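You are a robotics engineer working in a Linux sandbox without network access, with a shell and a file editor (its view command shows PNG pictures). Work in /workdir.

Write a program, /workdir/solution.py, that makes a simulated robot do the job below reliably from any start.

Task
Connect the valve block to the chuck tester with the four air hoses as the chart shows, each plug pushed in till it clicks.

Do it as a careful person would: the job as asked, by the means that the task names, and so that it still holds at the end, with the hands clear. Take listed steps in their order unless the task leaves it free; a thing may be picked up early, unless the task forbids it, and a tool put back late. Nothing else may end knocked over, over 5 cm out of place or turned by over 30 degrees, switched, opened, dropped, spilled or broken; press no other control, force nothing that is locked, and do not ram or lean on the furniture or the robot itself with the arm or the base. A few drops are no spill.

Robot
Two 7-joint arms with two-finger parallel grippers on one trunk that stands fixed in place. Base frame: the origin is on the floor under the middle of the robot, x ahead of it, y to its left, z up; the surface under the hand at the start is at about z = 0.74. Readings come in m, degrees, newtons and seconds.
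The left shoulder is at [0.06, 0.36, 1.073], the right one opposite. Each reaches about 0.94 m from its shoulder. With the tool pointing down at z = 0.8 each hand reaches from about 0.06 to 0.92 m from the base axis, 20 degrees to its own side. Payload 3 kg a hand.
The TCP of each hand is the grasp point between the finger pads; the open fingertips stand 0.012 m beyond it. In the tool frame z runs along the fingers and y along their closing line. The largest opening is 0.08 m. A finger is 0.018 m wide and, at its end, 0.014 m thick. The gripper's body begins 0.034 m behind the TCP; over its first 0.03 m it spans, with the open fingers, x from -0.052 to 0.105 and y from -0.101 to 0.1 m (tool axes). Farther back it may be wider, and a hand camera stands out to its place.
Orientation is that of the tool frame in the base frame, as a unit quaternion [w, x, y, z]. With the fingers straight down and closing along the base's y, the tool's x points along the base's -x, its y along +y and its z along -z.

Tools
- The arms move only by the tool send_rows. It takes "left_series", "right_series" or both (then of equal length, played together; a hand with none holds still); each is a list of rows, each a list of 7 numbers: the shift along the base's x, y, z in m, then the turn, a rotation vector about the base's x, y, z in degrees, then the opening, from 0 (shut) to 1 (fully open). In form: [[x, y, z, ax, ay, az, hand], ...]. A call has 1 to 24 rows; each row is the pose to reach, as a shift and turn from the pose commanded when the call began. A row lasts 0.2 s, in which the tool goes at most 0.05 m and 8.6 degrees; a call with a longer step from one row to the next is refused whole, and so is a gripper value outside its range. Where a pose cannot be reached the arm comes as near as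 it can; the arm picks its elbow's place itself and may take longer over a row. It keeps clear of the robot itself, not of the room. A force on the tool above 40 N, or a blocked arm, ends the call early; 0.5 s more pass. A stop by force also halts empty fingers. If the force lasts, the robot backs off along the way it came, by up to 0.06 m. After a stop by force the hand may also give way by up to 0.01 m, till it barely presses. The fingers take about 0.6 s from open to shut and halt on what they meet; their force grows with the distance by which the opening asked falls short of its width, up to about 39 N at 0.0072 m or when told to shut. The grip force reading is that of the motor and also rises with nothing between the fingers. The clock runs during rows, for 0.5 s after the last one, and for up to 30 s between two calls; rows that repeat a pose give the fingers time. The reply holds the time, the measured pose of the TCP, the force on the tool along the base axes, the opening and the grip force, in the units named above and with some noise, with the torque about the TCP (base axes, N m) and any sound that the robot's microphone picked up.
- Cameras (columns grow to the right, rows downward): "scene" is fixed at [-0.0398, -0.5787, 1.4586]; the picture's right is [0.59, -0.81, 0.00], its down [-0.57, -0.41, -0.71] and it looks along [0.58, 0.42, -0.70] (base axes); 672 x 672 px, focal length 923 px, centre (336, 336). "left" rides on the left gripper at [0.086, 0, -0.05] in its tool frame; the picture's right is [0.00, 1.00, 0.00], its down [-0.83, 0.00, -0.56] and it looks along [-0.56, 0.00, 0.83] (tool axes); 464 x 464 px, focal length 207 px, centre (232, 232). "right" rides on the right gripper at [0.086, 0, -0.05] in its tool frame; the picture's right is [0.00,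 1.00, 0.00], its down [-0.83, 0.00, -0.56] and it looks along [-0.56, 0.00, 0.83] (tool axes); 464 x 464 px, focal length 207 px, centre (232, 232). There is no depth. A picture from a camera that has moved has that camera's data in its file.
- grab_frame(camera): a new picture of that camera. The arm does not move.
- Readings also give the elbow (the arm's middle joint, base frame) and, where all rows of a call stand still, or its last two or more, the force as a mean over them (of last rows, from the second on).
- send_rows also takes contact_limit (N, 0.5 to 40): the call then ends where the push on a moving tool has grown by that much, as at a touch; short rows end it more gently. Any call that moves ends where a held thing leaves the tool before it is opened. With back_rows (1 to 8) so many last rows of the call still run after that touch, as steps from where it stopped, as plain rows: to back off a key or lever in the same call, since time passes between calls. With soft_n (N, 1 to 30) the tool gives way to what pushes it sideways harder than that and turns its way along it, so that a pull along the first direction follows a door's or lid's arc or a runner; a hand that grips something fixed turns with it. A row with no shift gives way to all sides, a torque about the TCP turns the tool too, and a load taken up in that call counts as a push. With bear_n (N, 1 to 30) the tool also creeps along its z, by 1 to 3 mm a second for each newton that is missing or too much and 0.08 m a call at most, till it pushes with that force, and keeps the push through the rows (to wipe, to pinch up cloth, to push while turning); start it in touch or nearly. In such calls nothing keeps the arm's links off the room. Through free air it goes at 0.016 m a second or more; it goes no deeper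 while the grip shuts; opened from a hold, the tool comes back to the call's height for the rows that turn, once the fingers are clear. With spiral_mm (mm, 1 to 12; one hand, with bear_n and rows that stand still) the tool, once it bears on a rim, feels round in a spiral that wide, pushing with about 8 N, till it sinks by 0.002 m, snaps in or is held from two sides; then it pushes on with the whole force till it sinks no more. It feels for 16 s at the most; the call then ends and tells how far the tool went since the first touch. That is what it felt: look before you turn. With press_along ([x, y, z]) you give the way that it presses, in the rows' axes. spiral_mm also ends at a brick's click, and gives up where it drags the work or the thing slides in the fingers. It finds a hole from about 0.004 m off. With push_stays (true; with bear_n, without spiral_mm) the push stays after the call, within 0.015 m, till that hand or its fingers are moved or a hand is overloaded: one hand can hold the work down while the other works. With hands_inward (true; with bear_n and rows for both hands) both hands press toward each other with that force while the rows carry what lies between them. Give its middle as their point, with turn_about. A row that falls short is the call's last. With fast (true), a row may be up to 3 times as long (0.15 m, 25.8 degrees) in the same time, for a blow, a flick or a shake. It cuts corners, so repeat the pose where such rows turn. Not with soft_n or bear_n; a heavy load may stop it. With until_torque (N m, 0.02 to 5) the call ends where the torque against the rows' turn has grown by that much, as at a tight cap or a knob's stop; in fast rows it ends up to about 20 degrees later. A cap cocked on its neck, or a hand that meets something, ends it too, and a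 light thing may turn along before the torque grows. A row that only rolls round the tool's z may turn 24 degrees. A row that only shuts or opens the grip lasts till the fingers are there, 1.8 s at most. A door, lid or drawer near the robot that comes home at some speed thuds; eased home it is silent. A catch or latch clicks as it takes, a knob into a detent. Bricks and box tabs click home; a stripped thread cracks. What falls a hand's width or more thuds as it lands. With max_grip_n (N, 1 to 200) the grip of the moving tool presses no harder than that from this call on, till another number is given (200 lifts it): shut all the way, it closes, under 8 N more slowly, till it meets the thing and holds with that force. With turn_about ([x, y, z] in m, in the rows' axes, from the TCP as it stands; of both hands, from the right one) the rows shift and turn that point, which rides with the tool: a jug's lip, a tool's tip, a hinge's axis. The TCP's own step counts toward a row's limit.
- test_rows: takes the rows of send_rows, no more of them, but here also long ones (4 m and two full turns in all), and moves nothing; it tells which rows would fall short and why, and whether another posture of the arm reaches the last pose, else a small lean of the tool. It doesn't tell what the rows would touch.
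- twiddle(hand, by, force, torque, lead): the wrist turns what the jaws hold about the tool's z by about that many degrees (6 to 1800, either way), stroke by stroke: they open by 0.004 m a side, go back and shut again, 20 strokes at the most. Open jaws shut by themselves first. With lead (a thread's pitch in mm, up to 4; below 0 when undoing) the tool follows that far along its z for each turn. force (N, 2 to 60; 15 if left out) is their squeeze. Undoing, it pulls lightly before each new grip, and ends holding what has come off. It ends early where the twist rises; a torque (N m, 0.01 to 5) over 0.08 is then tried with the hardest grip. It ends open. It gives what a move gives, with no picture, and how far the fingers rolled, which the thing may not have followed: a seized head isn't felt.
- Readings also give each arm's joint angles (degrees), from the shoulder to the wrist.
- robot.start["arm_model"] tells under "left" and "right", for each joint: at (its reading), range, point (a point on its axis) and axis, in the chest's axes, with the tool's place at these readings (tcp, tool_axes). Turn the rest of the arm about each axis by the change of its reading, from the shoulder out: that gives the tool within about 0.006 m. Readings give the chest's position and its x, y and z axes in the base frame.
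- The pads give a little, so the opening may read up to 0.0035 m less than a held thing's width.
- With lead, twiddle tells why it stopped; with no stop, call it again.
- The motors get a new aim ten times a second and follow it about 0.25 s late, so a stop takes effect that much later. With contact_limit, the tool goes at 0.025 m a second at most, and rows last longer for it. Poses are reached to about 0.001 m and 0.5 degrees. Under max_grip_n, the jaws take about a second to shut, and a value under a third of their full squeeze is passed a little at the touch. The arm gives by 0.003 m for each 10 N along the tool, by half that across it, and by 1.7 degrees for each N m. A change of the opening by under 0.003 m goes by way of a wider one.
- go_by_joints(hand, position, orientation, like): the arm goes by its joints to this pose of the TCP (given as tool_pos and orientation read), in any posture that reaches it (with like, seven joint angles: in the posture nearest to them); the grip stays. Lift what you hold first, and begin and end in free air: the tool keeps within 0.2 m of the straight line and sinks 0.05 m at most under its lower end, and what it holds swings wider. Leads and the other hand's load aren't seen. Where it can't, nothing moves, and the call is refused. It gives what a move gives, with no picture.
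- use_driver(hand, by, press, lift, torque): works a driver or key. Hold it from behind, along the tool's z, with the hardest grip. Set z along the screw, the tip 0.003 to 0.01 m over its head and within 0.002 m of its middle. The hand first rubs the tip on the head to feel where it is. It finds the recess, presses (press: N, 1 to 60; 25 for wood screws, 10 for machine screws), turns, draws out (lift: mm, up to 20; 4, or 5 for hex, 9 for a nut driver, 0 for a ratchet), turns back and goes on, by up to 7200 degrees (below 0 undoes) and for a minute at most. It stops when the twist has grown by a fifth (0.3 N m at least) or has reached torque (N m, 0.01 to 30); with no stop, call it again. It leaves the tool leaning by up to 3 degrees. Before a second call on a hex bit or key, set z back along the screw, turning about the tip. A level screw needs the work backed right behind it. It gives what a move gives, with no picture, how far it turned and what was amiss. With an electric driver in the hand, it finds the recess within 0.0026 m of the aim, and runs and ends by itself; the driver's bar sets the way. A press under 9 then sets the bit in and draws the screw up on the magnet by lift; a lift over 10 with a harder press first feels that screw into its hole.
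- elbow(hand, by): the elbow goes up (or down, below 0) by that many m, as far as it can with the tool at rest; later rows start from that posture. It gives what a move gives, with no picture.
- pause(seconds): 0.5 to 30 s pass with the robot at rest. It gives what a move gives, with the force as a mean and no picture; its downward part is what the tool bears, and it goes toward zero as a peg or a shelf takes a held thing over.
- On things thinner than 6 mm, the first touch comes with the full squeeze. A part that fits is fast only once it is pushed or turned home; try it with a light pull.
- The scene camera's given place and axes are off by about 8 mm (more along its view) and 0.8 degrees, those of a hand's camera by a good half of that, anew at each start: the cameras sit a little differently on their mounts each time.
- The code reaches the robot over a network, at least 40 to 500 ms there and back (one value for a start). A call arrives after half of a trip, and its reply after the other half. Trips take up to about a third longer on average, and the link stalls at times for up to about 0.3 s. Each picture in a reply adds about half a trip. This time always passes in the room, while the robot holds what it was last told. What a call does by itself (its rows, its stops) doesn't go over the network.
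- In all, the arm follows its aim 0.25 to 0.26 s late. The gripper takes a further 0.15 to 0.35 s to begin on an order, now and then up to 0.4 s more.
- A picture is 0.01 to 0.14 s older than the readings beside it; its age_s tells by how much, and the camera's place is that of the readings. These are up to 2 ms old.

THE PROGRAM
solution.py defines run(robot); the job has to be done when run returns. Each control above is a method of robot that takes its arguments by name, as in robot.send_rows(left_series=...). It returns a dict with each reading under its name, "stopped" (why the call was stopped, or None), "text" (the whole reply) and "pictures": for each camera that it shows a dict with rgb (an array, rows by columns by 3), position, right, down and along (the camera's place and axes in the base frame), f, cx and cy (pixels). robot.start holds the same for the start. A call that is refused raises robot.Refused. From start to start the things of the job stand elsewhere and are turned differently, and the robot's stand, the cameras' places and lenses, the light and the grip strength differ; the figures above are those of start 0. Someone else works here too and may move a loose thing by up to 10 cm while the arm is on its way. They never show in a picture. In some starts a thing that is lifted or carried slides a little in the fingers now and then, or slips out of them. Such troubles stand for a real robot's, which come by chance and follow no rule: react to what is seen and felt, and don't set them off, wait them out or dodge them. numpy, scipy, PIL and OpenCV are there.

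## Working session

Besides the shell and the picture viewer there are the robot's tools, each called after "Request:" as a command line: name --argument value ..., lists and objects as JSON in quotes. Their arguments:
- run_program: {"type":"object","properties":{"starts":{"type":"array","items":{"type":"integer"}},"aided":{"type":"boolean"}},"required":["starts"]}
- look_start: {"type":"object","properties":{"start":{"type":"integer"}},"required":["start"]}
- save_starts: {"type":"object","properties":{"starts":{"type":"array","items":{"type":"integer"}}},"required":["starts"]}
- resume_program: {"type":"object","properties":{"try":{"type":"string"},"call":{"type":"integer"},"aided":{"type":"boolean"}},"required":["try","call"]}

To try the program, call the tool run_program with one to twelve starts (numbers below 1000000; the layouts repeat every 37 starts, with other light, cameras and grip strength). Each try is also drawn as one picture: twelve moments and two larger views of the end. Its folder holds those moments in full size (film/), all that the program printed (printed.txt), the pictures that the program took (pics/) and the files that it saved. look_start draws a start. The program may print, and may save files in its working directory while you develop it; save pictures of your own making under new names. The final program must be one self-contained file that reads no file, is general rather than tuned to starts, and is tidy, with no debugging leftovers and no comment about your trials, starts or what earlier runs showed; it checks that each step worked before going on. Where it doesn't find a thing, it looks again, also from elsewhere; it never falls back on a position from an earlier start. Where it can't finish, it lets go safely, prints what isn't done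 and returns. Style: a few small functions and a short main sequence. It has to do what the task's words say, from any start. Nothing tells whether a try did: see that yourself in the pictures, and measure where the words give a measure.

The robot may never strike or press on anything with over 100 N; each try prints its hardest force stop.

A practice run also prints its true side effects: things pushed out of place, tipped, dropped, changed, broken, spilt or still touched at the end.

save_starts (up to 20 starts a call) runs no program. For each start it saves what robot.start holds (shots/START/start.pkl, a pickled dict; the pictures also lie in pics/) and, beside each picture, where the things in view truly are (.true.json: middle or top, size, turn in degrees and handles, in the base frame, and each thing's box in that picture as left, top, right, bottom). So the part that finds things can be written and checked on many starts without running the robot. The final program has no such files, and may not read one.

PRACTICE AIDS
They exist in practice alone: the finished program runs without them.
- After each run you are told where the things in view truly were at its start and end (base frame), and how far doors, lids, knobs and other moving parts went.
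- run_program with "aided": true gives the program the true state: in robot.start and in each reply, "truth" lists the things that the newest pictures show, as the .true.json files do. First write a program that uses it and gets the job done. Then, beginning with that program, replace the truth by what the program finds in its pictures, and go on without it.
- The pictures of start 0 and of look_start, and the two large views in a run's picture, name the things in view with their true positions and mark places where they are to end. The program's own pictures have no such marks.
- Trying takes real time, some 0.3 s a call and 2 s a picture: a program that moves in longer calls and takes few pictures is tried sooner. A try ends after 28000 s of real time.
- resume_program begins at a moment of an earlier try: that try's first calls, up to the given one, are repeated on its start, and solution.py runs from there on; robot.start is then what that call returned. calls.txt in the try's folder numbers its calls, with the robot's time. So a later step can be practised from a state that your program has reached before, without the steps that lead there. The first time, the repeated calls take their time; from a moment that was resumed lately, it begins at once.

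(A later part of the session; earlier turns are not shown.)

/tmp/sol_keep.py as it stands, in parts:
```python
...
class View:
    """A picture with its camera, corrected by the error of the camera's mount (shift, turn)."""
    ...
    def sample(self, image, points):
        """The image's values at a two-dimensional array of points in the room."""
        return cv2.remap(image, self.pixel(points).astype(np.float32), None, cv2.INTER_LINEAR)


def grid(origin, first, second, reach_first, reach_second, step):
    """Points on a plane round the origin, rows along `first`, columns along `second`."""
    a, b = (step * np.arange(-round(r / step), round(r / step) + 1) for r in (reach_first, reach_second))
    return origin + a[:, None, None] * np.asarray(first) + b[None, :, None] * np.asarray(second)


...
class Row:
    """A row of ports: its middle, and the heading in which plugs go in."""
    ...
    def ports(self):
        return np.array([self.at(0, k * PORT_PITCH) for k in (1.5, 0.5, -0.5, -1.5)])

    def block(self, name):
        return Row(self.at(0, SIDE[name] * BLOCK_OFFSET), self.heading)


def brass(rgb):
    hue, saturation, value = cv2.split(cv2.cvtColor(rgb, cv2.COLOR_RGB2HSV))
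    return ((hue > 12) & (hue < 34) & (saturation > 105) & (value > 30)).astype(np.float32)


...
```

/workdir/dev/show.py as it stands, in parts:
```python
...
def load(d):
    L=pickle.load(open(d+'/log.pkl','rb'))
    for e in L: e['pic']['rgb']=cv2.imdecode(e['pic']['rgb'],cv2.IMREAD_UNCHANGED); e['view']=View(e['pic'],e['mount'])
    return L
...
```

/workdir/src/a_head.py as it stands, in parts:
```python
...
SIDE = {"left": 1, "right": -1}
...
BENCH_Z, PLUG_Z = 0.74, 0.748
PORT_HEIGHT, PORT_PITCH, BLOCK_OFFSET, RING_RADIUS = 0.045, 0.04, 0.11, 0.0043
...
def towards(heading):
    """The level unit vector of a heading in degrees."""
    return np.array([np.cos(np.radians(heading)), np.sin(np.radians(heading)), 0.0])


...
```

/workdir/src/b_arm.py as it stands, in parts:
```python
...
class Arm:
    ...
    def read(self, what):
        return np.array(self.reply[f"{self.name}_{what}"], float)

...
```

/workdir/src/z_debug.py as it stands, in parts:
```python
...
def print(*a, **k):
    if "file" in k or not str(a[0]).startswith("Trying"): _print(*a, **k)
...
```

Request:
run_program --starts '[17,19,7,25,26,30,31,32,33,34,35,36]'

```text
start 17: the program ran to its end; ended at 479 s after 242 calls; force stops 0; side effects: none; picture: runs/023_start17/film.png
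truly, at the start (base frame, m): red air hose middle [0.524, -0.174, 0.744]; red hose plug middle [0.56, 0.064, 0.748], turned -176.0 degrees; red hose plug middle [0.447, -0.405, 0.748], turned 141.0 degrees; blue air hose middle [0.313, -0.104, 0.744]; blue hose plug middle [0.32, 0.142, 0.748], turned -168.0 degrees; blue hose plug middle [0.306, -0.349, 0.748], turned -172.0 degrees; yellow air hose middle [0.497, -0.026, 0.745]; yellow hose plug middle [0.488, 0.219, 0.748], turned -168.0 degrees; yellow hose plug middle [0.506, -0.272, 0.749], turned -88.0 degrees; green air hose middle [0.358, -0.073, 0.744]; green hose plug middle [0.356, 0.173, 0.748], turned -168.0 degrees; green hose plug middle [0.361, -0.318, 0.748], turned -167.0 degrees; hose chart middle [0.802, -0.15, 0.873], turned -88.0 degrees; brass height sleeve middle [0.49, -0.56, 0.794], turned -90.0 degrees
truly, at the end (base frame, m): red air hose middle [0.456, -0.042, 0.762]; red hose plug middle [0.56, 0.11, 0.785], turned 40.0 degrees; red hose plug middle [0.56, -0.19, 0.785], turned -103.0 degrees; blue air hose middle [0.451, -0.081, 0.77]; blue hose plug middle [0.56, 0.07, 0.785], turned -82.0 degrees; blue hose plug middle [0.56, -0.23, 0.785], turned 116.0 degrees; yellow air hose middle [0.435, -0.045, 0.762]; yellow hose plug middle [0.56, 0.03, 0.785], turned 73.0 degrees; yellow hose plug middle [0.56, -0.11, 0.785], turned -162.0 degrees; green air hose middle [0.443, -0.067, 0.766]; green hose plug middle [0.56, -0.01, 0.785], turned 55.0 degrees; green hose plug middle [0.56, -0.15, 0.785], turned -118.0 degrees; brass height sleeve middle [0.49, -0.56, 0.794], turned -90.0 degrees; round anvil middle [0.37, -0.56, 0.757], turned -90.0 degrees; anvil holder middle [0.37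, -0.56, 0.747], turned -90.0 degrees; hose chart middle [0.802, -0.15, 0.873], turned -88.0 degrees
All eight plugs have clicked in and are seen home.
~yR J ~rL J ~yL !rake@68 ~yL !rake@75 rL+35 yL yR rR-50 gR gL bR bL

start 19: the program ran to its end; ended at 10 s after 11 calls; force stops 0; side effects: none; picture: runs/023_start19/film.png
truly, at the start (base frame, m): red air hose middle [0.544, -0.155, 0.746]; red hose plug middle [0.485, 0.082, 0.748], turned 173.0 degrees; red hose plug middle [0.556, -0.398, 0.748], turned 154.0 degrees; blue air hose middle [0.374, -0.072, 0.745]; blue hose plug middle [0.441, 0.164, 0.748], turned 44.0 degrees; blue hose plug middle [0.301, -0.307, 0.748], turned 144.0 degrees; yellow air hose middle [0.527, -0.169, 0.744]; yellow hose plug middle [0.559, 0.072, 0.748], turned 178.0 degrees; yellow hose plug middle [0.476, -0.408, 0.748], turned 166.0 degrees; green air hose middle [0.368, -0.159, 0.744]; green hose plug middle [0.377, 0.086, 0.748], turned -166.0 degrees; green hose plug middle [0.353, -0.404, 0.748], turned -168.0 degrees; hose chart middle [0.794, -0.23, 0.873], turned -93.0 degrees; brass height sleeve middle [0.49, -0.61, 0.794], turned -90.0 degrees
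truly, at the end (base frame, m): red air hose middle [0.544, -0.155, 0.746]; red hose plug middle [0.485, 0.082, 0.748], turned 173.0 degrees; red hose plug middle [0.556, -0.398, 0.748], turned 154.0 degrees; blue air hose middle [0.374, -0.072, 0.745]; blue hose plug middle [0.441, 0.164, 0.748], turned 44.0 degrees; blue hose plug middle [0.301, -0.307, 0.748], turned 144.0 degrees; yellow air hose middle [0.527, -0.169, 0.744]; yellow hose plug middle [0.559, 0.072, 0.748], turned 178.0 degrees; yellow hose plug middle [0.476, -0.408, 0.748], turned 166.0 degrees; green air hose middle [0.368, -0.159, 0.744]; green hose plug middle [0.377, 0.086, 0.748], turned -166.0 degrees; green hose plug middle [0.353, -0.404, 0.748], turned -168.0 degrees; hose chart middle [0.794, -0.23, 0.873], turned -93.0 degrees; brass height sleeve middle [0.49, -0.61, 0.794], turned -90.0 degrees
Giving up: the left hand did not get clear.
Not plugged in: red in 1, red in BOOST, blue in 2, blue in OPEN, yellow in 3, yellow in BLOW, green in 4, green in SEAT.
REF REF REF

start 7: the program ran to its end; ended at 764 s after 452 calls; force stops 1, the hardest at 40 N; side effects: none; picture: runs/023_start7/film.png
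truly, at the start (base frame, m): red air hose middle [0.533, -0.082, 0.747]; red hose plug middle [0.612, 0.149, 0.748], turned -179.0 degrees; red hose plug middle [0.471, -0.317, 0.748], turned 11.0 degrees; blue air hose middle [0.337, -0.06, 0.744]; blue hose plug middle [0.347, 0.185, 0.748], turned -169.0 degrees; yellow air hose middle [0.574, -0.089, 0.744]; yellow hose plug middle [0.52, 0.15, 0.748], turned -157.0 degrees; yellow hose plug middle [0.602, -0.332, 0.748], turned -156.0 degrees; green air hose middle [0.498, 0.003, 0.747]; green hose plug middle [0.454, 0.242, 0.748], turned 16.0 degrees; green hose plug middle [0.467, -0.235, 0.748], turned 161.0 degrees; hose chart middle [0.848, -0.102, 0.873], turned -88.0 degrees; brass height sleeve middle [0.54, -0.56, 0.794], turned -90.0 degrees
truly, at the end (base frame, m): red air hose middle [0.516, -0.026, 0.774]; red hose plug middle [0.61, 0.11, 0.785], turned -90.0 degrees; red hose plug middle [0.61, -0.19, 0.785], turned -90.0 degrees; blue air hose middle [0.505, -0.082, 0.768]; blue hose plug middle [0.61, 0.07, 0.785], turned 16.0 degrees; blue hose plug middle [0.61, -0.23, 0.785], turned -167.0 degrees; yellow air hose middle [0.485, -0.049, 0.762]; yellow hose plug middle [0.61, 0.03, 0.785], turned -92.0 degrees; yellow hose plug middle [0.61, -0.11, 0.785], turned -101.0 degrees; green air hose middle [0.472, -0.308, 0.761]; green hose plug middle [0.458, -0.541, 0.748], turned 5.0 degrees; green hose plug middle [0.609, -0.15, 0.785], turned -90.0 degrees; brass height sleeve middle [0.54, -0.56, 0.794], turned -90.0 degrees; round anvil middle [0.42, -0.56, 0.757], turned -90.0 degrees; anvil holder middle [0.42, -0.56, 0.747], turned -90.0 degrees
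Not plugged in: green in 4.
~yL ~yR J ~rL J yR gR-20 (22:11,1) (30:1,-1) bR rL-10 F@184 !pick_up@185 rL+45 ~rR ~rR yL !check_hold@274 yL bL rR-60 !pick_up@384 J rR+5 J

start 25: the program ran to its end; ended at 469 s after 243 calls; force stops 0; side effects: none; picture: runs/023_start25/film.png
truly, at the start (base frame, m): red air hose middle [0.496, -0.187, 0.746]; red hose plug middle [0.542, 0.054, 0.748], turned 151.0 degrees; red hose plug middle [0.458, -0.429, 0.748], turned 146.0 degrees; blue air hose middle [0.309, -0.097, 0.744]; blue hose plug middle [0.297, 0.148, 0.748], turned -164.0 degrees; blue hose plug middle [0.32, -0.342, 0.748], turned -168.0 degrees; yellow air hose middle [0.498, -0.117, 0.744]; yellow hose plug middle [0.494, 0.129, 0.748], turned -178.0 degrees; yellow hose plug middle [0.516, -0.361, 0.748], turned -163.0 degrees; green air hose middle [0.425, -0.043, 0.744]; green hose plug middle [0.46, 0.2, 0.748], turned -176.0 degrees; green hose plug middle [0.389, -0.286, 0.748], turned -175.0 degrees; hose chart middle [0.769, -0.092, 0.873], turned -86.0 degrees; brass height sleeve middle [0.49, -0.56, 0.794], turned -90.0 degrees
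truly, at the end (base frame, m): red air hose middle [0.454, -0.043, 0.767]; red hose plug middle [0.56, 0.11, 0.785], turned -135.0 degrees; red hose plug middle [0.561, -0.19, 0.785], turned 149.0 degrees; blue air hose middle [0.453, -0.082, 0.775]; blue hose plug middle [0.56, 0.07, 0.785], turned -124.0 degrees; blue hose plug middle [0.561, -0.23, 0.785], turned 96.0 degrees; yellow air hose middle [0.437, -0.049, 0.763]; yellow hose plug middle [0.56, 0.03, 0.785], turned -90.0 degrees; yellow hose plug middle [0.56, -0.11, 0.785], turned 102.0 degrees; green air hose middle [0.434, -0.083, 0.766]; green hose plug middle [0.56, -0.01, 0.785], turned -151.0 degrees; green hose plug middle [0.56, -0.15, 0.785], turned 89.0 degrees; brass height sleeve middle [0.49, -0.56, 0.794], turned -90.0 degrees; round anvil middle [0.37, -0.56, 0.757], turned -90.0 degrees; anvil holder middle [0.37, -0.56, 0.747], turned -90.0 degrees; hose chart middle [0.769, -0.092, 0.873], turned -86.0 degrees
All eight plugs have clicked in and are seen home.
~yL J ~rL J yR rR gR (22:15,2) bR rL-15 !check_hold@158 yL rL gL bL

start 26: the program ran to its end; ended at 999 s after 646 calls; force stops 0; side effects: none; picture: runs/023_start26/film.png
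truly, at the start (base frame, m): red air hose middle [0.549, -0.139, 0.744]; red hose plug middle [0.556, 0.107, 0.748], turned -169.0 degrees; red hose plug middle [0.541, -0.384, 0.748], turned -165.0 degrees; blue air hose middle [0.328, -0.212, 0.744]; blue hose plug middle [0.334, 0.033, 0.748], turned -168.0 degrees; blue hose plug middle [0.323, -0.458, 0.748], turned -172.0 degrees; yellow air hose middle [0.493, -0.23, 0.744]; yellow hose plug middle [0.485, 0.015, 0.748], turned -159.0 degrees; yellow hose plug middle [0.5, -0.476, 0.748], turned -160.0 degrees; green air hose middle [0.419, -0.176, 0.744]; green hose plug middle [0.446, 0.068, 0.748], turned -174.0 degrees; green hose plug middle [0.391, -0.42, 0.748], turned -173.0 degrees; brass height sleeve middle [0.49, -0.66, 0.794], turned -90.0 degrees; round anvil middle [0.37, -0.66, 0.757], turned -90.0 degrees; anvil holder middle [0.37, -0.66, 0.747], turned -90.0 degrees; hose chart middle [0.788, -0.21, 0.873], turned -80.0 degrees
truly, at the end (base frame, m): red air hose middle [0.455, -0.143, 0.762]; red hose plug middle [0.56, 0.01, 0.785], turned 19.0 degrees; red hose plug middle [0.56, -0.289, 0.785], turned 91.0 degrees; blue air hose middle [0.452, -0.182, 0.772]; blue hose plug middle [0.56, -0.03, 0.785], turned -89.0 degrees; blue hose plug middle [0.561, -0.33, 0.785], turned -90.0 degrees; yellow air hose middle [0.434, -0.144, 0.762]; yellow hose plug middle [0.56, -0.07, 0.785], turned -54.0 degrees; yellow hose plug middle [0.561, -0.21, 0.785], turned 111.0 degrees; green air hose middle [0.351, -0.207, 0.763]; green hose plug middle [0.56, -0.11, 0.785], turned -89.0 degrees; green hose plug middle [0.182, -0.315, 0.658], turned 159.0 degrees; brass height sleeve middle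 [0.49, -0.66, 0.794], turned -90.0 degrees; round anvil middle [0.37, -0.66, 0.757], turned -90.0 degrees; anvil holder middle [0.37, -0.66, 0.747], turned -90.0 degrees; hose chart middle [0.788, -0.21, 0.873], turned -80.0 degrees
Not plugged in: green in SEAT.
J ~yL J ~rR ~rL J rR-60 (22:17,0) rL yL-20 ~gL J ~gL J gL bL yR+25 J bR+40 gR !pick_up@255 gR !pick_up@269 gR !pick_up@283 gR !pick_up@297 gR !pick_up@311 gR !pick_up@325 gR !pick_up@339 gR !pick_up@353 gR !pick_up@367 gR !pick_up@381 gR !pick_up@395 gR !pick_up@409 gR !pick_up@423 gR !pick_up@437 gR !pick_up@451 gR !pick_up@465 gR !pick_up@479 gR !pick_up@493 gR !pick_up@507 J gR !pick_up@523 gR !pick_up@537 gR !pick_up@551 gR !pick_up@565 gR !pick_up@579 gR !pick_up@593 gR !pick_up@607 gR !pick_up@621 gR !pick_up@635

start 30: the program ran to its end; ended at 541 s after 261 calls; force stops 0; side effects: none; picture: runs/023_start30/film.png
truly, at the start (base frame, m): red air hose middle [0.553, -0.131, 0.744]; red hose plug middle [0.538, 0.114, 0.748], turned -163.0 degrees; red hose plug middle [0.567, -0.377, 0.748], turned -160.0 degrees; blue air hose middle [0.337, -0.143, 0.744]; blue hose plug middle [0.327, 0.102, 0.748], turned -165.0 degrees; blue hose plug middle [0.346, -0.389, 0.748], turned -168.0 degrees; yellow air hose middle [0.487, -0.038, 0.744]; yellow hose plug middle [0.505, 0.207, 0.748], turned -165.0 degrees; yellow hose plug middle [0.47, -0.283, 0.748], turned -166.0 degrees; green air hose middle [0.376, -0.005, 0.744]; green hose plug middle [0.389, 0.24, 0.748], turned -171.0 degrees; green hose plug middle [0.362, -0.25, 0.748], turned -171.0 degrees; hose chart middle [0.795, -0.078, 0.873], turned -85.0 degrees; brass height sleeve middle [0.49, -0.56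, 0.794], turned -90.0 degrees; round anvil middle [0.37, -0.56, 0.757], turned -90.0 degrees; anvil holder middle [0.37, -0.56, 0.747], turned -90.0 degrees
truly, at the end (base frame, m): red air hose middle [0.455, -0.042, 0.763]; red hose plug middle [0.56, 0.11, 0.785], turned -95.0 degrees; red hose plug middle [0.56, -0.19, 0.785], turned 102.0 degrees; blue air hose middle [0.453, -0.083, 0.77]; blue hose plug middle [0.56, 0.07, 0.785], turned -105.0 degrees; blue hose plug middle [0.561, -0.23, 0.785], turned -166.0 degrees; yellow air hose middle [0.435, -0.045, 0.762]; yellow hose plug middle [0.56, 0.03, 0.785], turned -84.0 degrees; yellow hose plug middle [0.561, -0.11, 0.785], turned -97.0 degrees; green air hose middle [0.434, -0.084, 0.77]; green hose plug middle [0.56, -0.01, 0.785], turned 83.0 degrees; green hose plug middle [0.561, -0.15, 0.785], turned -101.0 degrees; brass height sleeve middle [0.49, -0.56, 0.794], turned -90.0 degrees; round anvil middle [0.37, -0.56, 0.757], turned -90.0 degrees; anvil holder middle [0.37, -0.56, 0.747], turned -90.0 degrees
All eight plugs have clicked in and are seen home.
~yL ~rL J ~yR J ~rR J ~rL J yR-25 rR rL yL+60 gL gR-25 bR-10 bL

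start 31: the program ran to its end; ended at 471 s after 265 calls; force stops 0; side effects: none; picture: runs/023_start31/film.png
truly, at the start (base frame, m): red air hose middle [0.525, 0.018, 0.744]; red hose plug middle [0.529, 0.263, 0.748], turned -168.0 degrees; red hose plug middle [0.52, -0.228, 0.748], turned -165.0 degrees; blue air hose middle [0.307, 0.035, 0.744]; blue hose plug middle [0.334, -0.209, 0.748], turned -164.0 degrees; yellow air hose middle [0.488, 0.092, 0.744]; yellow hose plug middle [0.501, 0.337, 0.748], turned -164.0 degrees; yellow hose plug middle [0.474, -0.153, 0.748], turned -165.0 degrees; green air hose middle [0.401, -0.025, 0.744]; green hose plug middle [0.372, 0.219, 0.748], turned -161.0 degrees; green hose plug middle [0.429, -0.269, 0.748], turned -160.0 degrees; hose chart middle [0.801, -0.044, 0.873], turned -86.0 degrees; brass height sleeve middle [0.49, -0.46, 0.794], turned -90.0 degrees
truly, at the end (base frame, m): red air hose middle [0.456, 0.058, 0.762]; red hose plug middle [0.56, 0.21, 0.785], turned -93.0 degrees; red hose plug middle [0.56, -0.09, 0.785], turned 134.0 degrees; blue air hose middle [0.453, 0.02, 0.771]; blue hose plug middle [0.56, 0.17, 0.785], turned 5.0 degrees; blue hose plug middle [0.561, -0.13, 0.785], turned -87.0 degrees; yellow air hose middle [0.434, 0.054, 0.766]; yellow hose plug middle [0.56, 0.13, 0.785], turned 98.0 degrees; yellow hose plug middle [0.56, -0.01, 0.785], turned 68.0 degrees; green air hose middle [0.435, 0.013, 0.762]; green hose plug middle [0.56, 0.09, 0.785], turned -46.0 degrees; green hose plug middle [0.56, -0.05, 0.785], turned 96.0 degrees; brass height sleeve middle [0.49, -0.46, 0.794], turned -90.0 degrees; round anvil middle [0.37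, -0.46, 0.757], turned -90.0 degrees; anvil holder middle [0.37, -0.46, 0.747], turned -90.0 degrees; hose chart middle [0.801, -0.044, 0.873], turned -86.0 degrees
All eight plugs have clicked in and are seen home.
~yR J ~rL J ~yR ~rL J ~yR ~rL rR gL bL gR yL+5 yR rL bR

start 32: the program ran to its end; ended at 583 s after 287 calls; force stops 0; side effects: none; picture: runs/023_start32/film.png
truly, at the start (base frame, m): red air hose middle [0.494, -0.121, 0.746]; red hose plug middle [0.444, 0.12, 0.748], turned 164.0 degrees; red hose plug middle [0.533, -0.363, 0.748], turned 159.0 degrees; blue air hose middle [0.335, -0.1, 0.744]; blue hose plug middle [0.34, 0.146, 0.748], turned -168.0 degrees; blue hose plug middle [0.33, -0.345, 0.748], turned -172.0 degrees; yellow air hose middle [0.483, -0.113, 0.744]; yellow hose plug middle [0.524, 0.127, 0.748], turned 176.0 degrees; yellow hose plug middle [0.449, -0.354, 0.748], turned -178.0 degrees; green air hose middle [0.392, -0.034, 0.744]; green hose plug middle [0.409, 0.211, 0.748], turned -172.0 degrees; green hose plug middle [0.375, -0.279, 0.748], turned -171.0 degrees; brass height sleeve middle [0.49, -0.56, 0.794], turned -90.0 degrees; hose chart middle [0.752, -0.081, 0.873], turned -91.0 degrees; round anvil middle [0.37, -0.56, 0.757], turned -90.0 degrees; anvil holder middle [0.37, -0.56, 0.747], turned -90.0 degrees
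truly, at the end (base frame, m): red air hose middle [0.455, -0.04, 0.764]; red hose plug middle [0.56, 0.11, 0.785], turned -37.0 degrees; red hose plug middle [0.56, -0.189, 0.785], turned -99.0 degrees; blue air hose middle [0.453, -0.082, 0.773]; blue hose plug middle [0.56, 0.07, 0.785], turned 129.0 degrees; blue hose plug middle [0.561, -0.23, 0.785], turned -90.0 degrees; yellow air hose middle [0.435, -0.038, 0.76]; yellow hose plug middle [0.56, 0.03, 0.785], turned -54.0 degrees; yellow hose plug middle [0.56, -0.11, 0.785], turned -88.0 degrees; green air hose middle [0.435, -0.084, 0.765]; green hose plug middle [0.56, -0.01, 0.785], turned 89.0 degrees; green hose plug middle [0.56, -0.15, 0.785], turned 91.0 degrees; brass height sleeve middle [0.49, -0.56, 0.794], turned -90.0 degrees; round anvil middle [0.37, -0.56, 0.757], turned -90.0 degrees; anvil holder middle [0.37, -0.56, 0.747], turned -90.0 degrees; hose chart middle [0.752, -0.081, 0.873], turned -91.0 degrees
All eight plugs have clicked in and are seen home.
~rL J ~yL J ~rR ~yL J ~yL J yL rR-35 !pick_up@127 ~yR gL rL rR-15 (22:18,1) yR (22:8,5) bL gR bR J

start 33: the program ran to its end; ended at 647 s after 312 calls; force stops 0; side effects: none; picture: runs/023_start33/film.png
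truly, at the start (base frame, m): red air hose middle [0.535, -0.153, 0.744]; red hose plug middle [0.548, 0.092, 0.748], turned 172.0 degrees; red hose plug middle [0.522, -0.398, 0.748], turned 98.0 degrees; blue air hose middle [0.336, -0.166, 0.744]; blue hose plug middle [0.288, 0.075, 0.748], turned -159.0 degrees; blue hose plug middle [0.383, -0.407, 0.748], turned 165.0 degrees; yellow air hose middle [0.477, -0.08, 0.744]; yellow hose plug middle [0.502, 0.165, 0.748], turned 174.0 degrees; yellow hose plug middle [0.451, -0.324, 0.748], turned 85.0 degrees; green air hose middle [0.392, -0.113, 0.745]; green hose plug middle [0.34, 0.123, 0.748], turned -178.0 degrees; green hose plug middle [0.513, -0.32, 0.751], turned -34.0 degrees; brass height sleeve middle [0.49, -0.56, 0.794], turned -90.0 degrees; round anvil middle [0.37, -0.56, 0.757], turned -90.0 degrees; anvil holder middle [0.37, -0.56, 0.747], turned -90.0 degrees; hose chart middle [0.818, -0.135, 0.873], turned -89.0 degrees
truly, at the end (base frame, m): red air hose middle [0.455, -0.043, 0.764]; red hose plug middle [0.56, 0.11, 0.785], turned -89.0 degrees; red hose plug middle [0.561, -0.19, 0.785], turned -92.0 degrees; blue air hose middle [0.453, -0.082, 0.776]; blue hose plug middle [0.56, 0.07, 0.785], turned -114.0 degrees; blue hose plug middle [0.561, -0.23, 0.785], turned -88.0 degrees; yellow air hose middle [0.434, -0.045, 0.765]; yellow hose plug middle [0.56, 0.03, 0.785], turned -69.0 degrees; yellow hose plug middle [0.56, -0.11, 0.785], turned -87.0 degrees; green air hose middle [0.436, -0.075, 0.768]; green hose plug middle [0.56, -0.01, 0.785], turned -72.0 degrees; green hose plug middle [0.56, -0.15, 0.785], turned 157.0 degrees; brass height sleeve middle [0.49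, -0.56, 0.794], turned -90.0 degrees; round anvil middle [0.37, -0.56, 0.757], turned -90.0 degrees; anvil holder middle [0.37, -0.56, 0.747], turned -90.0 degrees; hose chart middle [0.818, -0.135, 0.873], turned -89.0 degrees
All eight plugs have clicked in and are seen home.
~yL ~gR ~rL J rR rL yL yR-60 !pick_up@143 yR-40 !pick_up@158 yR-25 !pick_up@173 yR (22:9,4) (22:4,-3) (30:3,-6) (30:-4,2) !push_in@197 yR gR+10 J gL bR-10 bL

start 34: the program ran to its end; ended at 455 s after 261 calls; force stops 0; side effects: none; picture: runs/023_start34/film.png
truly, at the start (base frame, m): red air hose middle [0.481, -0.16, 0.744]; red hose plug middle [0.495, 0.085, 0.748], turned -170.0 degrees; red hose plug middle [0.466, -0.405, 0.748], turned 155.0 degrees; blue air hose middle [0.297, -0.07, 0.744]; blue hose plug middle [0.279, 0.174, 0.748], turned -163.0 degrees; blue hose plug middle [0.315, -0.315, 0.748], turned -166.0 degrees; yellow air hose middle [0.548, -0.109, 0.744]; yellow hose plug middle [0.561, 0.136, 0.748], turned -171.0 degrees; yellow hose plug middle [0.511, -0.351, 0.748], turned 159.0 degrees; green air hose middle [0.432, -0.001, 0.744]; green hose plug middle [0.47, 0.242, 0.748], turned -177.0 degrees; green hose plug middle [0.395, -0.243, 0.748], turned -176.0 degrees; brass height sleeve middle [0.49, -0.56, 0.794], turned -90.0 degrees; round anvil middle [0.37, -0.56, 0.757], turned -90.0 degrees; hose chart middle [0.754, -0.073, 0.873], turned -97.0 degrees; anvil holder middle [0.37, -0.56, 0.747], turned -90.0 degrees
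truly, at the end (base frame, m): red air hose middle [0.455, -0.042, 0.763]; red hose plug middle [0.56, 0.11, 0.785], turned -71.0 degrees; red hose plug middle [0.561, -0.19, 0.785], turned -84.0 degrees; blue air hose middle [0.453, -0.081, 0.774]; blue hose plug middle [0.56, 0.07, 0.785], turned -77.0 degrees; blue hose plug middle [0.561, -0.23, 0.785], turned -58.0 degrees; yellow air hose middle [0.435, -0.046, 0.763]; yellow hose plug middle [0.56, 0.03, 0.785], turned -79.0 degrees; yellow hose plug middle [0.56, -0.11, 0.785], turned 106.0 degrees; green air hose middle [0.435, -0.087, 0.766]; green hose plug middle [0.56, -0.01, 0.785], turned -59.0 degrees; green hose plug middle [0.561, -0.15, 0.785], turned 113.0 degrees; brass height sleeve middle [0.49, -0.56, 0.794], turned -90.0 degrees; round anvil middle [0.37, -0.56, 0.757], turned -90.0 degrees; anvil holder middle [0.37, -0.56, 0.747], turned -90.0 degrees; hose chart middle [0.754, -0.073, 0.873], turned -97.0 degrees
All eight plugs have clicked in and are seen home.
~rL J ~yL J ~yR yL rL-60 !pick_up@106 rL yR rR gR gL bL bR !pick_up@236 bR

start 35: the program ran to its end; ended at 454 s after 251 calls; force stops 1, the hardest at 40 N; side effects: none; picture: runs/023_start35/film.png
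truly, at the start (base frame, m): red air hose middle [0.589, -0.077, 0.744]; red hose plug middle [0.59, 0.169, 0.748], turned -167.0 degrees; red hose plug middle [0.587, -0.322, 0.748], turned -164.0 degrees; blue air hose middle [0.42, -0.218, 0.744]; blue hose plug middle [0.401, 0.027, 0.748], turned 159.0 degrees; blue hose plug middle [0.444, -0.462, 0.748], turned 151.0 degrees; yellow air hose middle [0.526, -0.11, 0.744]; yellow hose plug middle [0.513, 0.135, 0.748], turned -158.0 degrees; yellow hose plug middle [0.538, -0.355, 0.748], turned -159.0 degrees; green air hose middle [0.437, -0.141, 0.744]; green hose plug middle [0.419, 0.104, 0.748], turned 164.0 degrees; green hose plug middle [0.449, -0.386, 0.748], turned 155.0 degrees; brass height sleeve middle [0.54, -0.61, 0.794], turned -90.0 degrees; round anvil middle [0.42, -0.61, 0.757], turned -90.0 degrees; anvil holder middle [0.42, -0.61, 0.747], turned -90.0 degrees; granite gauge stand middle [0.53, -0.77, 0.831], turned -90.0 degrees
truly, at the end (base frame, m): red air hose middle [0.506, -0.092, 0.761]; red hose plug middle [0.61, 0.06, 0.785], turned 69.0 degrees; red hose plug middle [0.611, -0.24, 0.785], turned 95.0 degrees; blue air hose middle [0.505, -0.131, 0.765]; blue hose plug middle [0.61, 0.02, 0.785], turned 85.0 degrees; blue hose plug middle [0.611, -0.28, 0.785], turned 28.0 degrees; yellow air hose middle [0.485, -0.099, 0.764]; yellow hose plug middle [0.61, -0.02, 0.785], turned -22.0 degrees; yellow hose plug middle [0.611, -0.16, 0.785], turned 95.0 degrees; green air hose middle [0.484, -0.137, 0.766]; green hose plug middle [0.61, -0.06, 0.785], turned 92.0 degrees; green hose plug middle [0.61, -0.2, 0.785], turned 17.0 degrees; brass height sleeve middle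 [0.54, -0.61, 0.794], turned -90.0 degrees; round anvil middle [0.42, -0.61, 0.757], turned -90.0 degrees; anvil holder middle [0.42, -0.61, 0.747], turned -90.0 degrees; hose chart middle [0.873, -0.206, 0.873], turned -91.0 degrees
All eight plugs have clicked in and are seen home.
~rR J ~rL ~rR rL+20 rR yL yR+35 F@143 !pick_up@144 yR-5 gL+15 bL gR bR

start 36: the program ran to its end; ended at 569 s after 281 calls; force stops 0; side effects: none; picture: runs/023_start36/film.png
truly, at the start (base frame, m): red air hose middle [0.508, -0.047, 0.747]; red hose plug middle [0.415, 0.178, 0.748], turned -147.0 degrees; red hose plug middle [0.554, -0.287, 0.748], turned 4.0 degrees; blue air hose middle [0.297, -0.016, 0.744]; blue hose plug middle [0.293, 0.229, 0.748], turned -166.0 degrees; blue hose plug middle [0.3, -0.261, 0.748], turned -169.0 degrees; yellow air hose middle [0.489, -0.078, 0.744]; yellow hose plug middle [0.529, 0.164, 0.748], turned 130.0 degrees; yellow hose plug middle [0.445, -0.319, 0.748], turned 166.0 degrees; green air hose middle [0.35, -0.113, 0.744]; green hose plug middle [0.375, 0.131, 0.748], turned -174.0 degrees; green hose plug middle [0.325, -0.357, 0.748], turned -174.0 degrees; brass height sleeve middle [0.49, -0.56, 0.794], turned -90.0 degrees; round anvil middle [0.37, -0.56, 0.757], turned -90.0 degrees
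truly, at the end (base frame, m): red air hose middle [0.457, -0.04, 0.762]; red hose plug middle [0.56, 0.11, 0.785], turned 90.0 degrees; red hose plug middle [0.56, -0.189, 0.785], turned 89.0 degrees; blue air hose middle [0.453, -0.081, 0.772]; blue hose plug middle [0.56, 0.07, 0.785], turned -134.0 degrees; blue hose plug middle [0.561, -0.23, 0.785], turned 91.0 degrees; yellow air hose middle [0.435, -0.049, 0.765]; yellow hose plug middle [0.56, 0.031, 0.785], turned -134.0 degrees; yellow hose plug middle [0.56, -0.11, 0.785], turned -105.0 degrees; green air hose middle [0.435, -0.084, 0.765]; green hose plug middle [0.56, -0.01, 0.785], turned 177.0 degrees; green hose plug middle [0.56, -0.15, 0.785], turned 84.0 degrees; brass height sleeve middle [0.49, -0.56, 0.794], turned -90.0 degrees; round anvil middle [0.37, -0.56, 0.757], turned -90.0 degrees; anvil holder middle [0.37, -0.56, 0.747], turned -90.0 degrees; hose chart middle [0.801, -0.108, 0.873], turned -84.0 degrees
All eight plugs have clicked in and are seen home.
~yL ~rR J ~yL ~rR ~rR ~yL rL rR+5 yR gR bR gL bL ~yL ~yL J yL
```

```bash
cd /workdir && cut -c1-200 runs/023_start19/log.txt | head -20; head -12 runs/019_start19/log.txt | cut -c1-200; python dev/show.py runs/023_start7 maps 60 300; cp v/a.png v/b.png; python dev/show.py runs/023_start26 maps 0 270
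```

```text
   #1 t1.2 send l n3 pos[450.1, 168.8, 1020.7] e[0.1, -1.2, 0.7] F[-0.7, 0.4, 0.1] w0.0799 j[20, -19, 7, 149, -2, 43, 28]   
   #2 t2.7 send r n5 pos[449.9, -269.5, 1018.3] e[-0.1, 0.5, -1.7] F[1.2, 1.0, -0.7] w0.08 j[7, -26, 7, 156, 2, 42, 12]   
   #5 t6.8 send l n12 pos[363.5, -132.1, 1005.5] e[39.3, 139.2, 5.5] F[0.3, -0.4, -0.2] w0.0799 j[33, 11, 25, 115, -1, 57, 62]   
   #6 t7.5 send l n4 pos[363.7, -131.9, 1005.6] e[39.5, 139.4, 5.6] F[-0.1, 0.6, -0.4] w0.0799 j[33, 11, 25, 115, -1, 57, 62]   
REFUSED go_by_joints it found no way there; nothing moved
REFUSED go_by_joints it found no way there; nothing moved
REFUSED go_by_joints it found no way there; nothing moved
   #7 t8.8 send l n3 pos[363.7, -131.9, 1005.6] e[0.0, 0.0, 0.0] F[-1.3, 0.2, -0.9] w0.0799 j[33, 11, 25, 115, -1, 57, 62]   
   #8 t10.0 send r n3 pos[450.2, -269.8, 1018.7] e[0.2, 0.2, -1.3] F[-0.2, 0.4, -0.4] w0.08 j[7, -26, 7, 156, 2, 42, 12]   
SUMMARY REF REF REF
   #1 t1.3 send l n3 pos[450.6, 169.4, 1020.4] e[0.6, -0.6, 0.4] F[-0.5, 0.4, 0.3] w0.0799 j[20, -19, 7, 149, -2, 43, 28]   
   #2 t2.9 send r n5 pos[449.5, -269.8, 1018.6] e[-0.5, 0.2, -1.4] F[-0.8, -0.5, 0.3] w0.08 j[7, -26, 7, 156, 2, 42, 12]   
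   #5 t5.9 send l n3 pos[419.7, 69.8, 1061.0] e[-0.3, -0.2, 1.0] F[-0.3, 0.5, 1.2] w0.0799 j[24, -18, 16, 140, -1, 51, 40]   
   #6 t7.0 send r n3 pos[420.6, -369.5, 1059.8] e[0.6, 0.5, -0.2] F[1.0, 0.5, 0.6] w0.08 j[1, -38, -3, 158, -2, 52, 0]   
   #9 t10.6 send l n6 pos[480.2, 270.0, 1060.1] e[0.2, 0.0, 0.1] F[-0.9, -0.2, 1.1] w0.0799 j[14, -24, -2, 147, -3, 49, 15]   
   #10 t13.1 send r n6 pos[480.0, -171.1, 1060.1] e[0.0, -1.1, 0.1] F[-0.6, -0.2, -0.3] w0.08 j[9, -18, 15, 142, 2, 49, 23]   
   #13 t16.2 send l n4 pos[439.8, 155.8, 1000.0] e[-0.2, -0.2, 0.0] F[0.1, -0.4, 0.5] w0.0799 j[21, -10, 5, 139, 6, 60, 23]   
   #14 t18.7 send r n6 pos[440.3, -364.7, 1000.2] e[0.3, -0.7, 0.2] F[0.3, -0.7, 0.4] w0.08 j[0, -18, -1, 147, -1, 61, 0]   
measure_block @14 left 
   #15 t20.4 send l n6 pos[529.2, 6.9, 884.7] e[-0.8, 0.9, -0.3] F[-1.0, 0.8, 0.2] w0.0799 j[31, 21, 7, 121, -11, 37, 71]   
   #16 t21.2 send l n1 pos[529.0, 6.6, 884.6] e[-1.0, 0.6, -0.4] F[0.1, -0.4, 0.6] w0.0799 j[31, 21, 7, 121, -11, 36, 71]   
   #18 t22.8 send l n5 pos[520.4, 5.8, 849.8] e[0.4, -0.2, -0.2] F[-1.1, -0.2, -0.6] w0.0799 j[38, 23, -1, 128, -36, 18, 70]   
```

View /workdir/v/b.png

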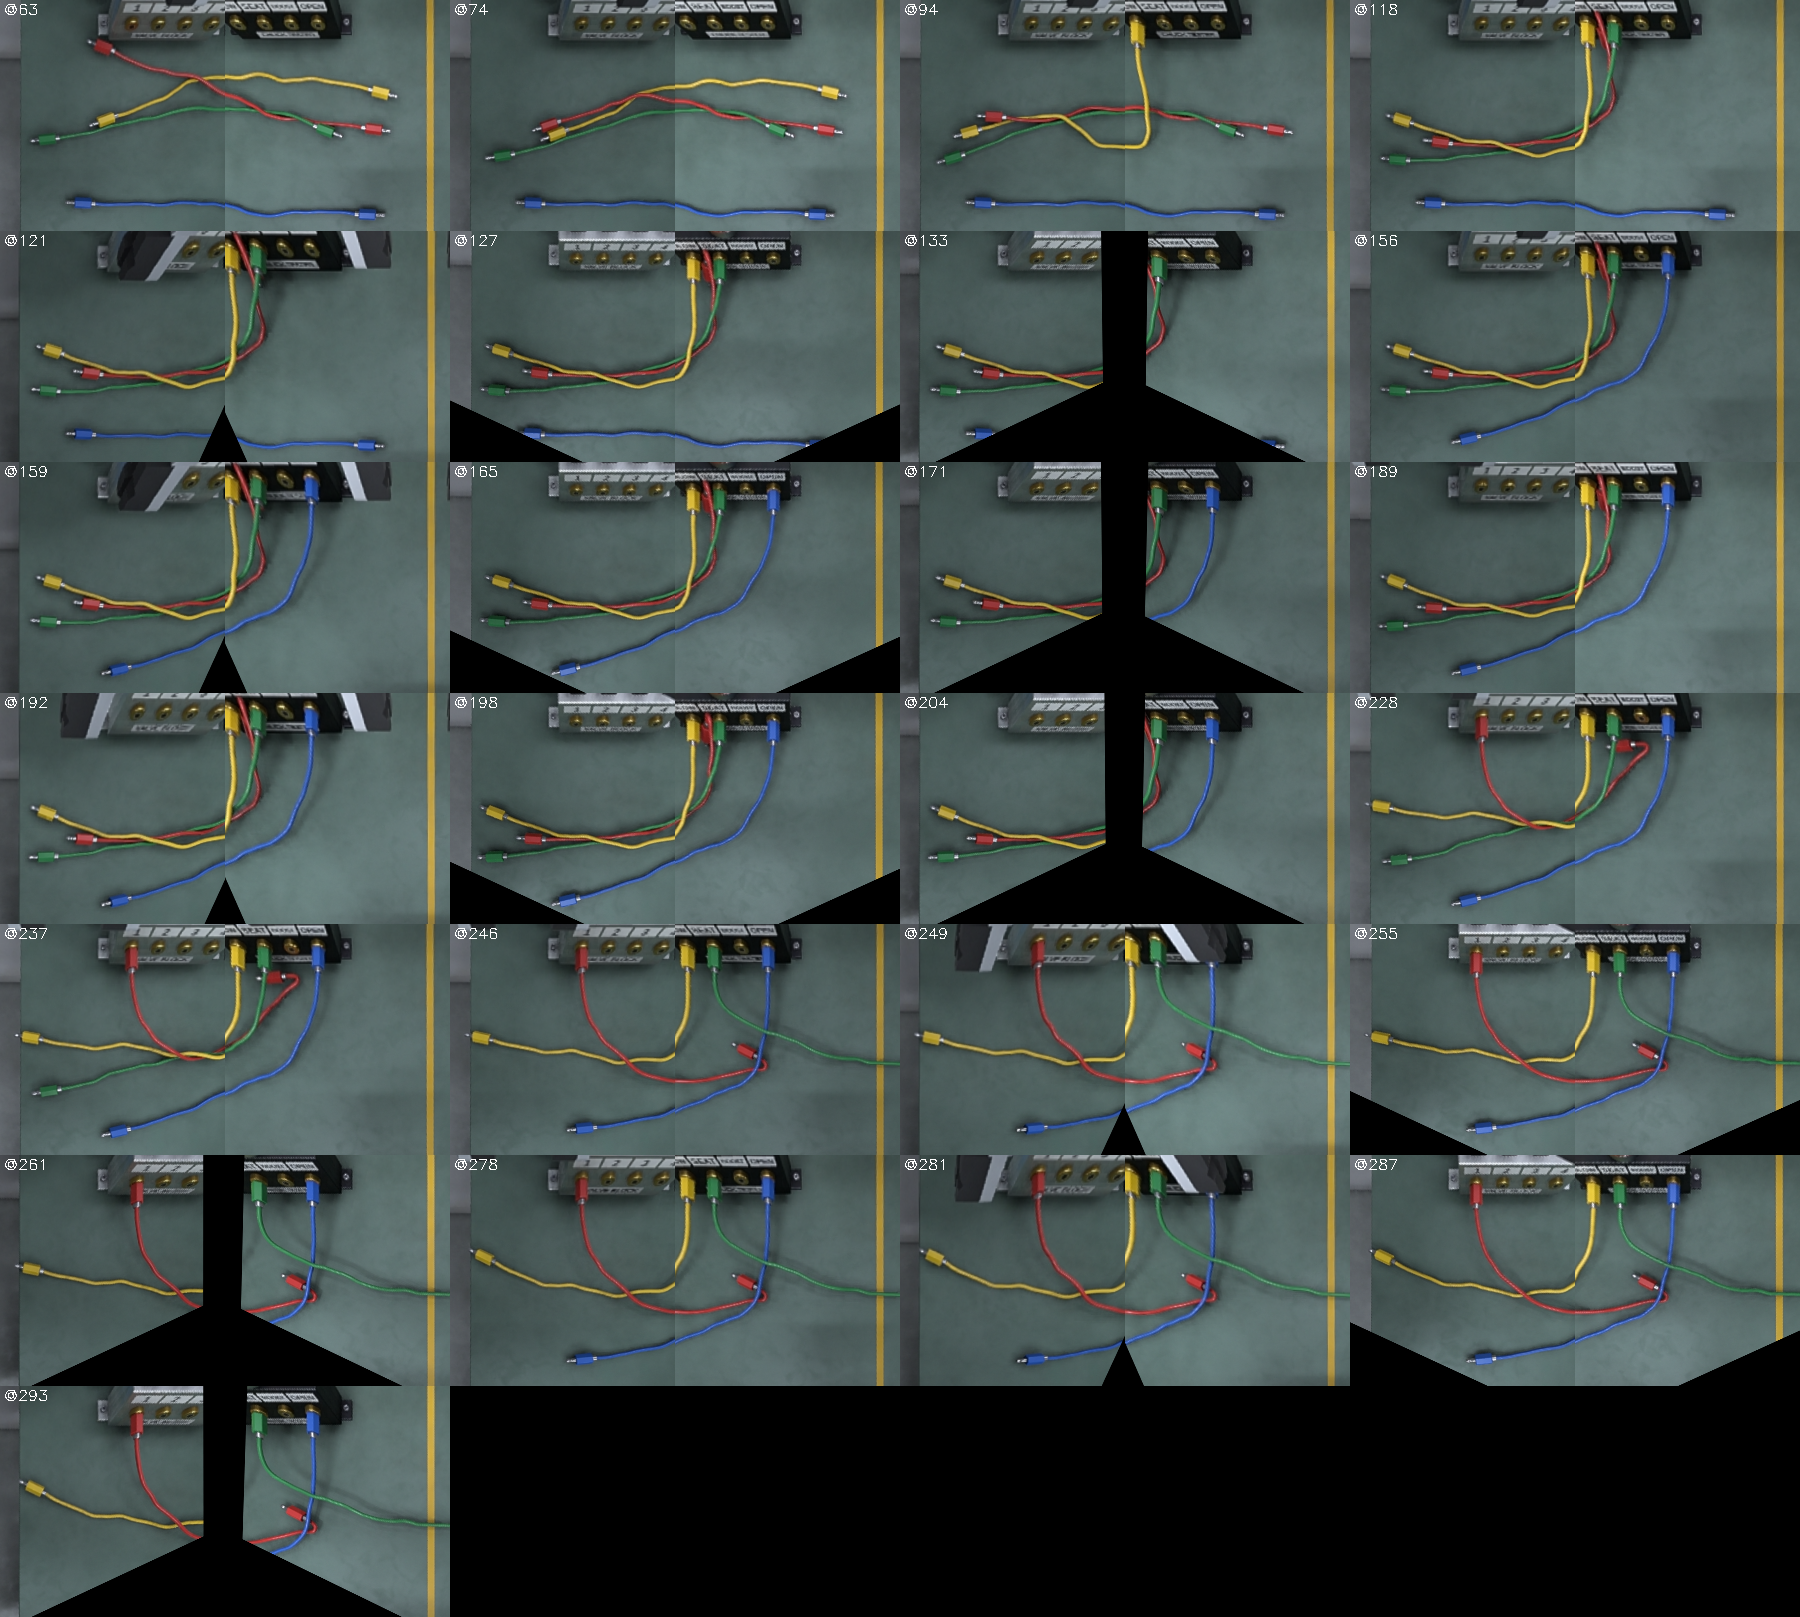

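View /workdir/v/a.png

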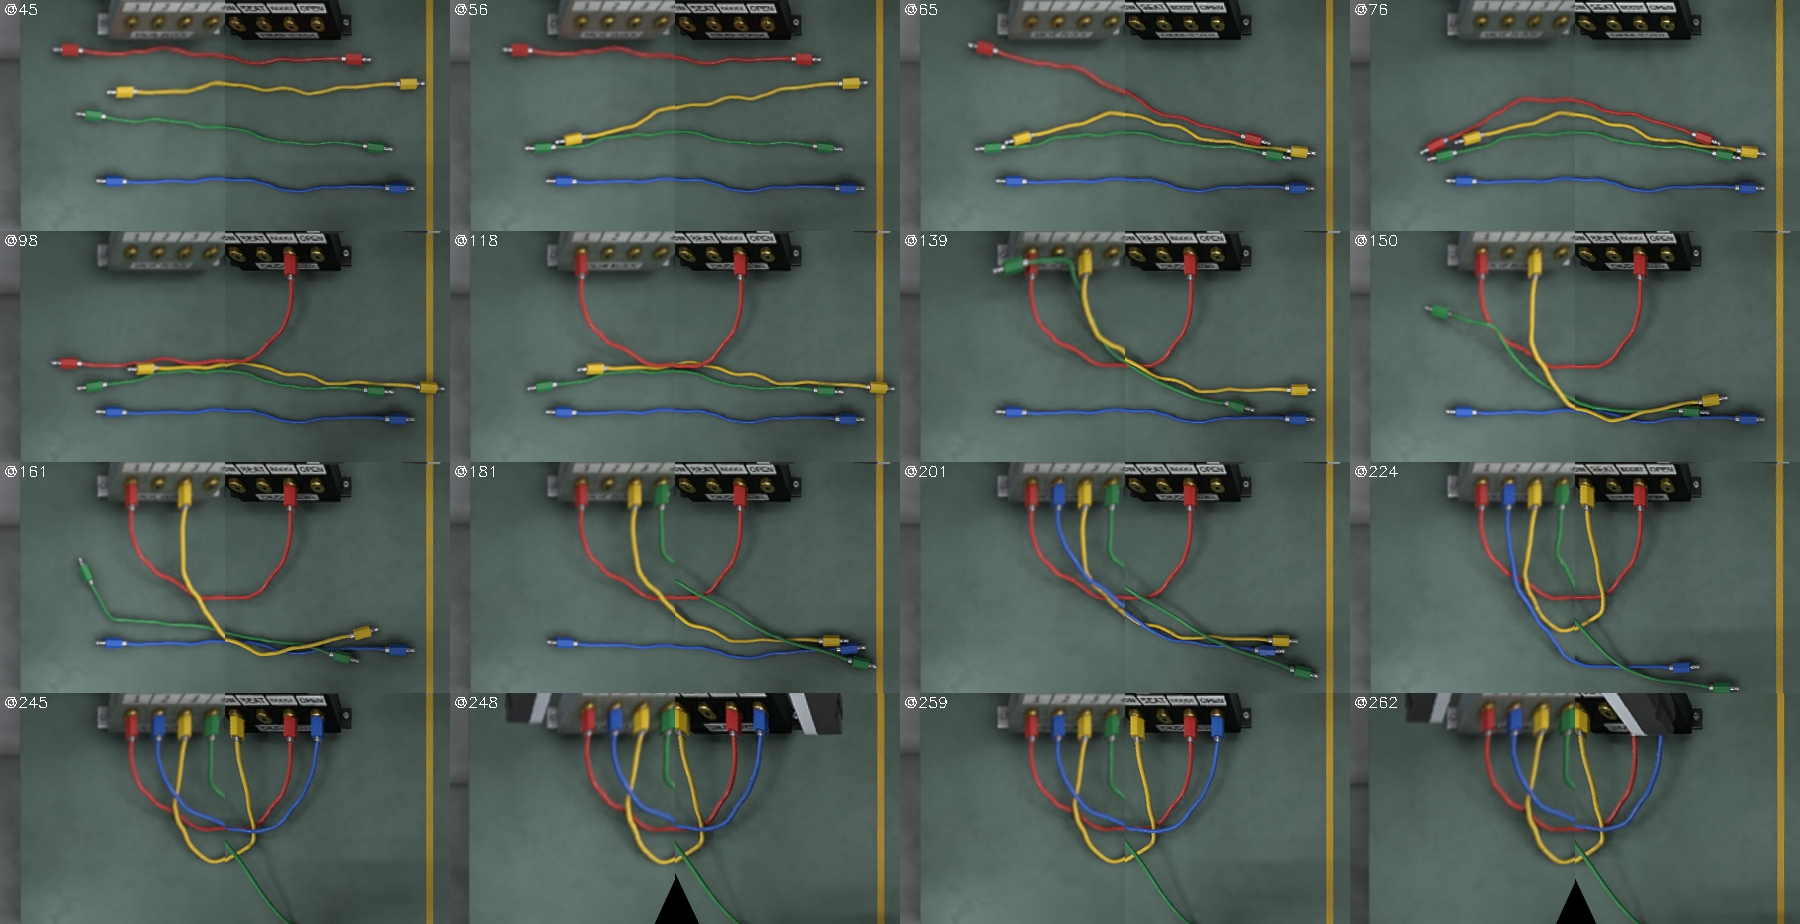

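```bash
cd /workdir && cat > dev/spot.py <<'EOF'
import sys; pat=sys.argv[1]; __name__='x'; exec(open('dev/show.py').read())
import glob
def scores_of(views):
    step=0.002; comb = np.zeros((7, 201), np.float32)
    for name in SIDE:
        for port in Row(np.zeros(3), 0).block(name).ports():
            k = 100 + round(port[1] / step)
            comb[:, k - 3:k + 4] += 1; comb[:, k - 12:k - 7] -= 0.7; comb[:, k + 8:k + 13] -= 0.7
    comb /= comb[comb > 0].sum(); masks = [brass(view.rgb) for view in views]; out=[]
    for heading in range(-16, 17, 2):
        points = grid([0.62, 0, BENCH_Z + PORT_HEIGHT], towards(heading), towards(heading + 90), 0.25, 0.6, step)
        seen = sum(view.sample(np.ones_like(mask), points) for view, mask in zip(views, masks))
        found = sum(view.sample(mask, points) for view, mask in zip(views, masks))
        out.append((points,cv2.filter2D(found / np.maximum(seen, 1), -1, comb)))
    return out
for d in sorted(glob.glob(pat)):
    L=pickle.load(open(d+'/log.pkl','rb')); st=[e['info']['station'][0] for e in L if 'station' in e['info']]
    st=st[-1] if st else np.array([.575,-.11,.785])
    for e in L[:2]: e['pic']['rgb']=cv2.imdecode(e['pic']['rgb'],cv2.IMREAD_UNCHANGED)
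    S=scores_of([View(e['pic'],np.zeros(6)) for e in L[:2]])
    t=max(s[np.linalg.norm(p-st,axis=2)<0.02].max() for p,s in S); f=max((s*(np.linalg.norm(p-st,axis=2)>0.025)).max() for p,s in S)
    print(d[5:],f"{t:.2f}/{f:.2f}",end=' | ')
EOF
python dev/spot.py 'runs/0[12][389]_*'; python - <<'EOF'
import pickle,cv2,numpy as np
L=pickle.load(open('runs/023_start19/log.pkl','rb'))
__name__='x'; exec(open('dev/show.py').read())
ims=[cv2.imdecode(e['pic']['rgb'],cv2.IMREAD_UNCHANGED) for e in L[:2]]
top=np.hstack(ims); m=np.hstack([np.dstack([brass(i)*255]*3).astype(np.uint8) for i in ims])
cv2.imwrite('v/a.png',np.vstack([top[:330],m[:330]])[...,::-1])
EOF
```

```text
013_start0 0.70/0.53 | 013_start27 0.94/0.70 | 013_start5 0.63/0.48 | 018_start10 0.67/0.51 | 018_start11 0.72/0.57 | 018_start12 0.69/0.55 | 018_start13 0.58/0.48 | 018_start14 0.80/0.60 | 018_start15 0.62/0.48 | 018_start16 0.66/0.48 | 018_start2 0.59/0.44 | 018_start6 0.74/0.55 | 018_start7 0.61/0.46 | 018_start8 0.66/0.50 | 018_start9 0.68/0.51 | 019_start10 0.67/0.51 | 019_start13 0.58/0.47 | 019_start17 0.66/0.49 | 019_start18 0.73/0.57 | 019_start19 0.42/0.45 | 019_start2 0.63/0.47 | 019_start20 0.67/0.52 | 019_start21 0.76/0.58 | 019_start23 0.58/0.46 | 019_start24 0.72/0.55 | 019_start6 0.72/0.55 | 019_start7 0.62/0.47 | 023_start17 0.66/0.49 | 023_start19 0.41/0.45 | 023_start25 0.75/0.56 | 023_start26 0.80/0.60 | 023_start30 0.80/0.60 | 023_start31 0.70/0.53 | 023_start32 0.86/0.64 | 023_start33 0.72/0.55 | 023_start34 0.66/0.51 | 023_start35 0.77/0.58 | 023_start36 0.80/0.61 | 023_start7 0.61/0.46 | 
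```

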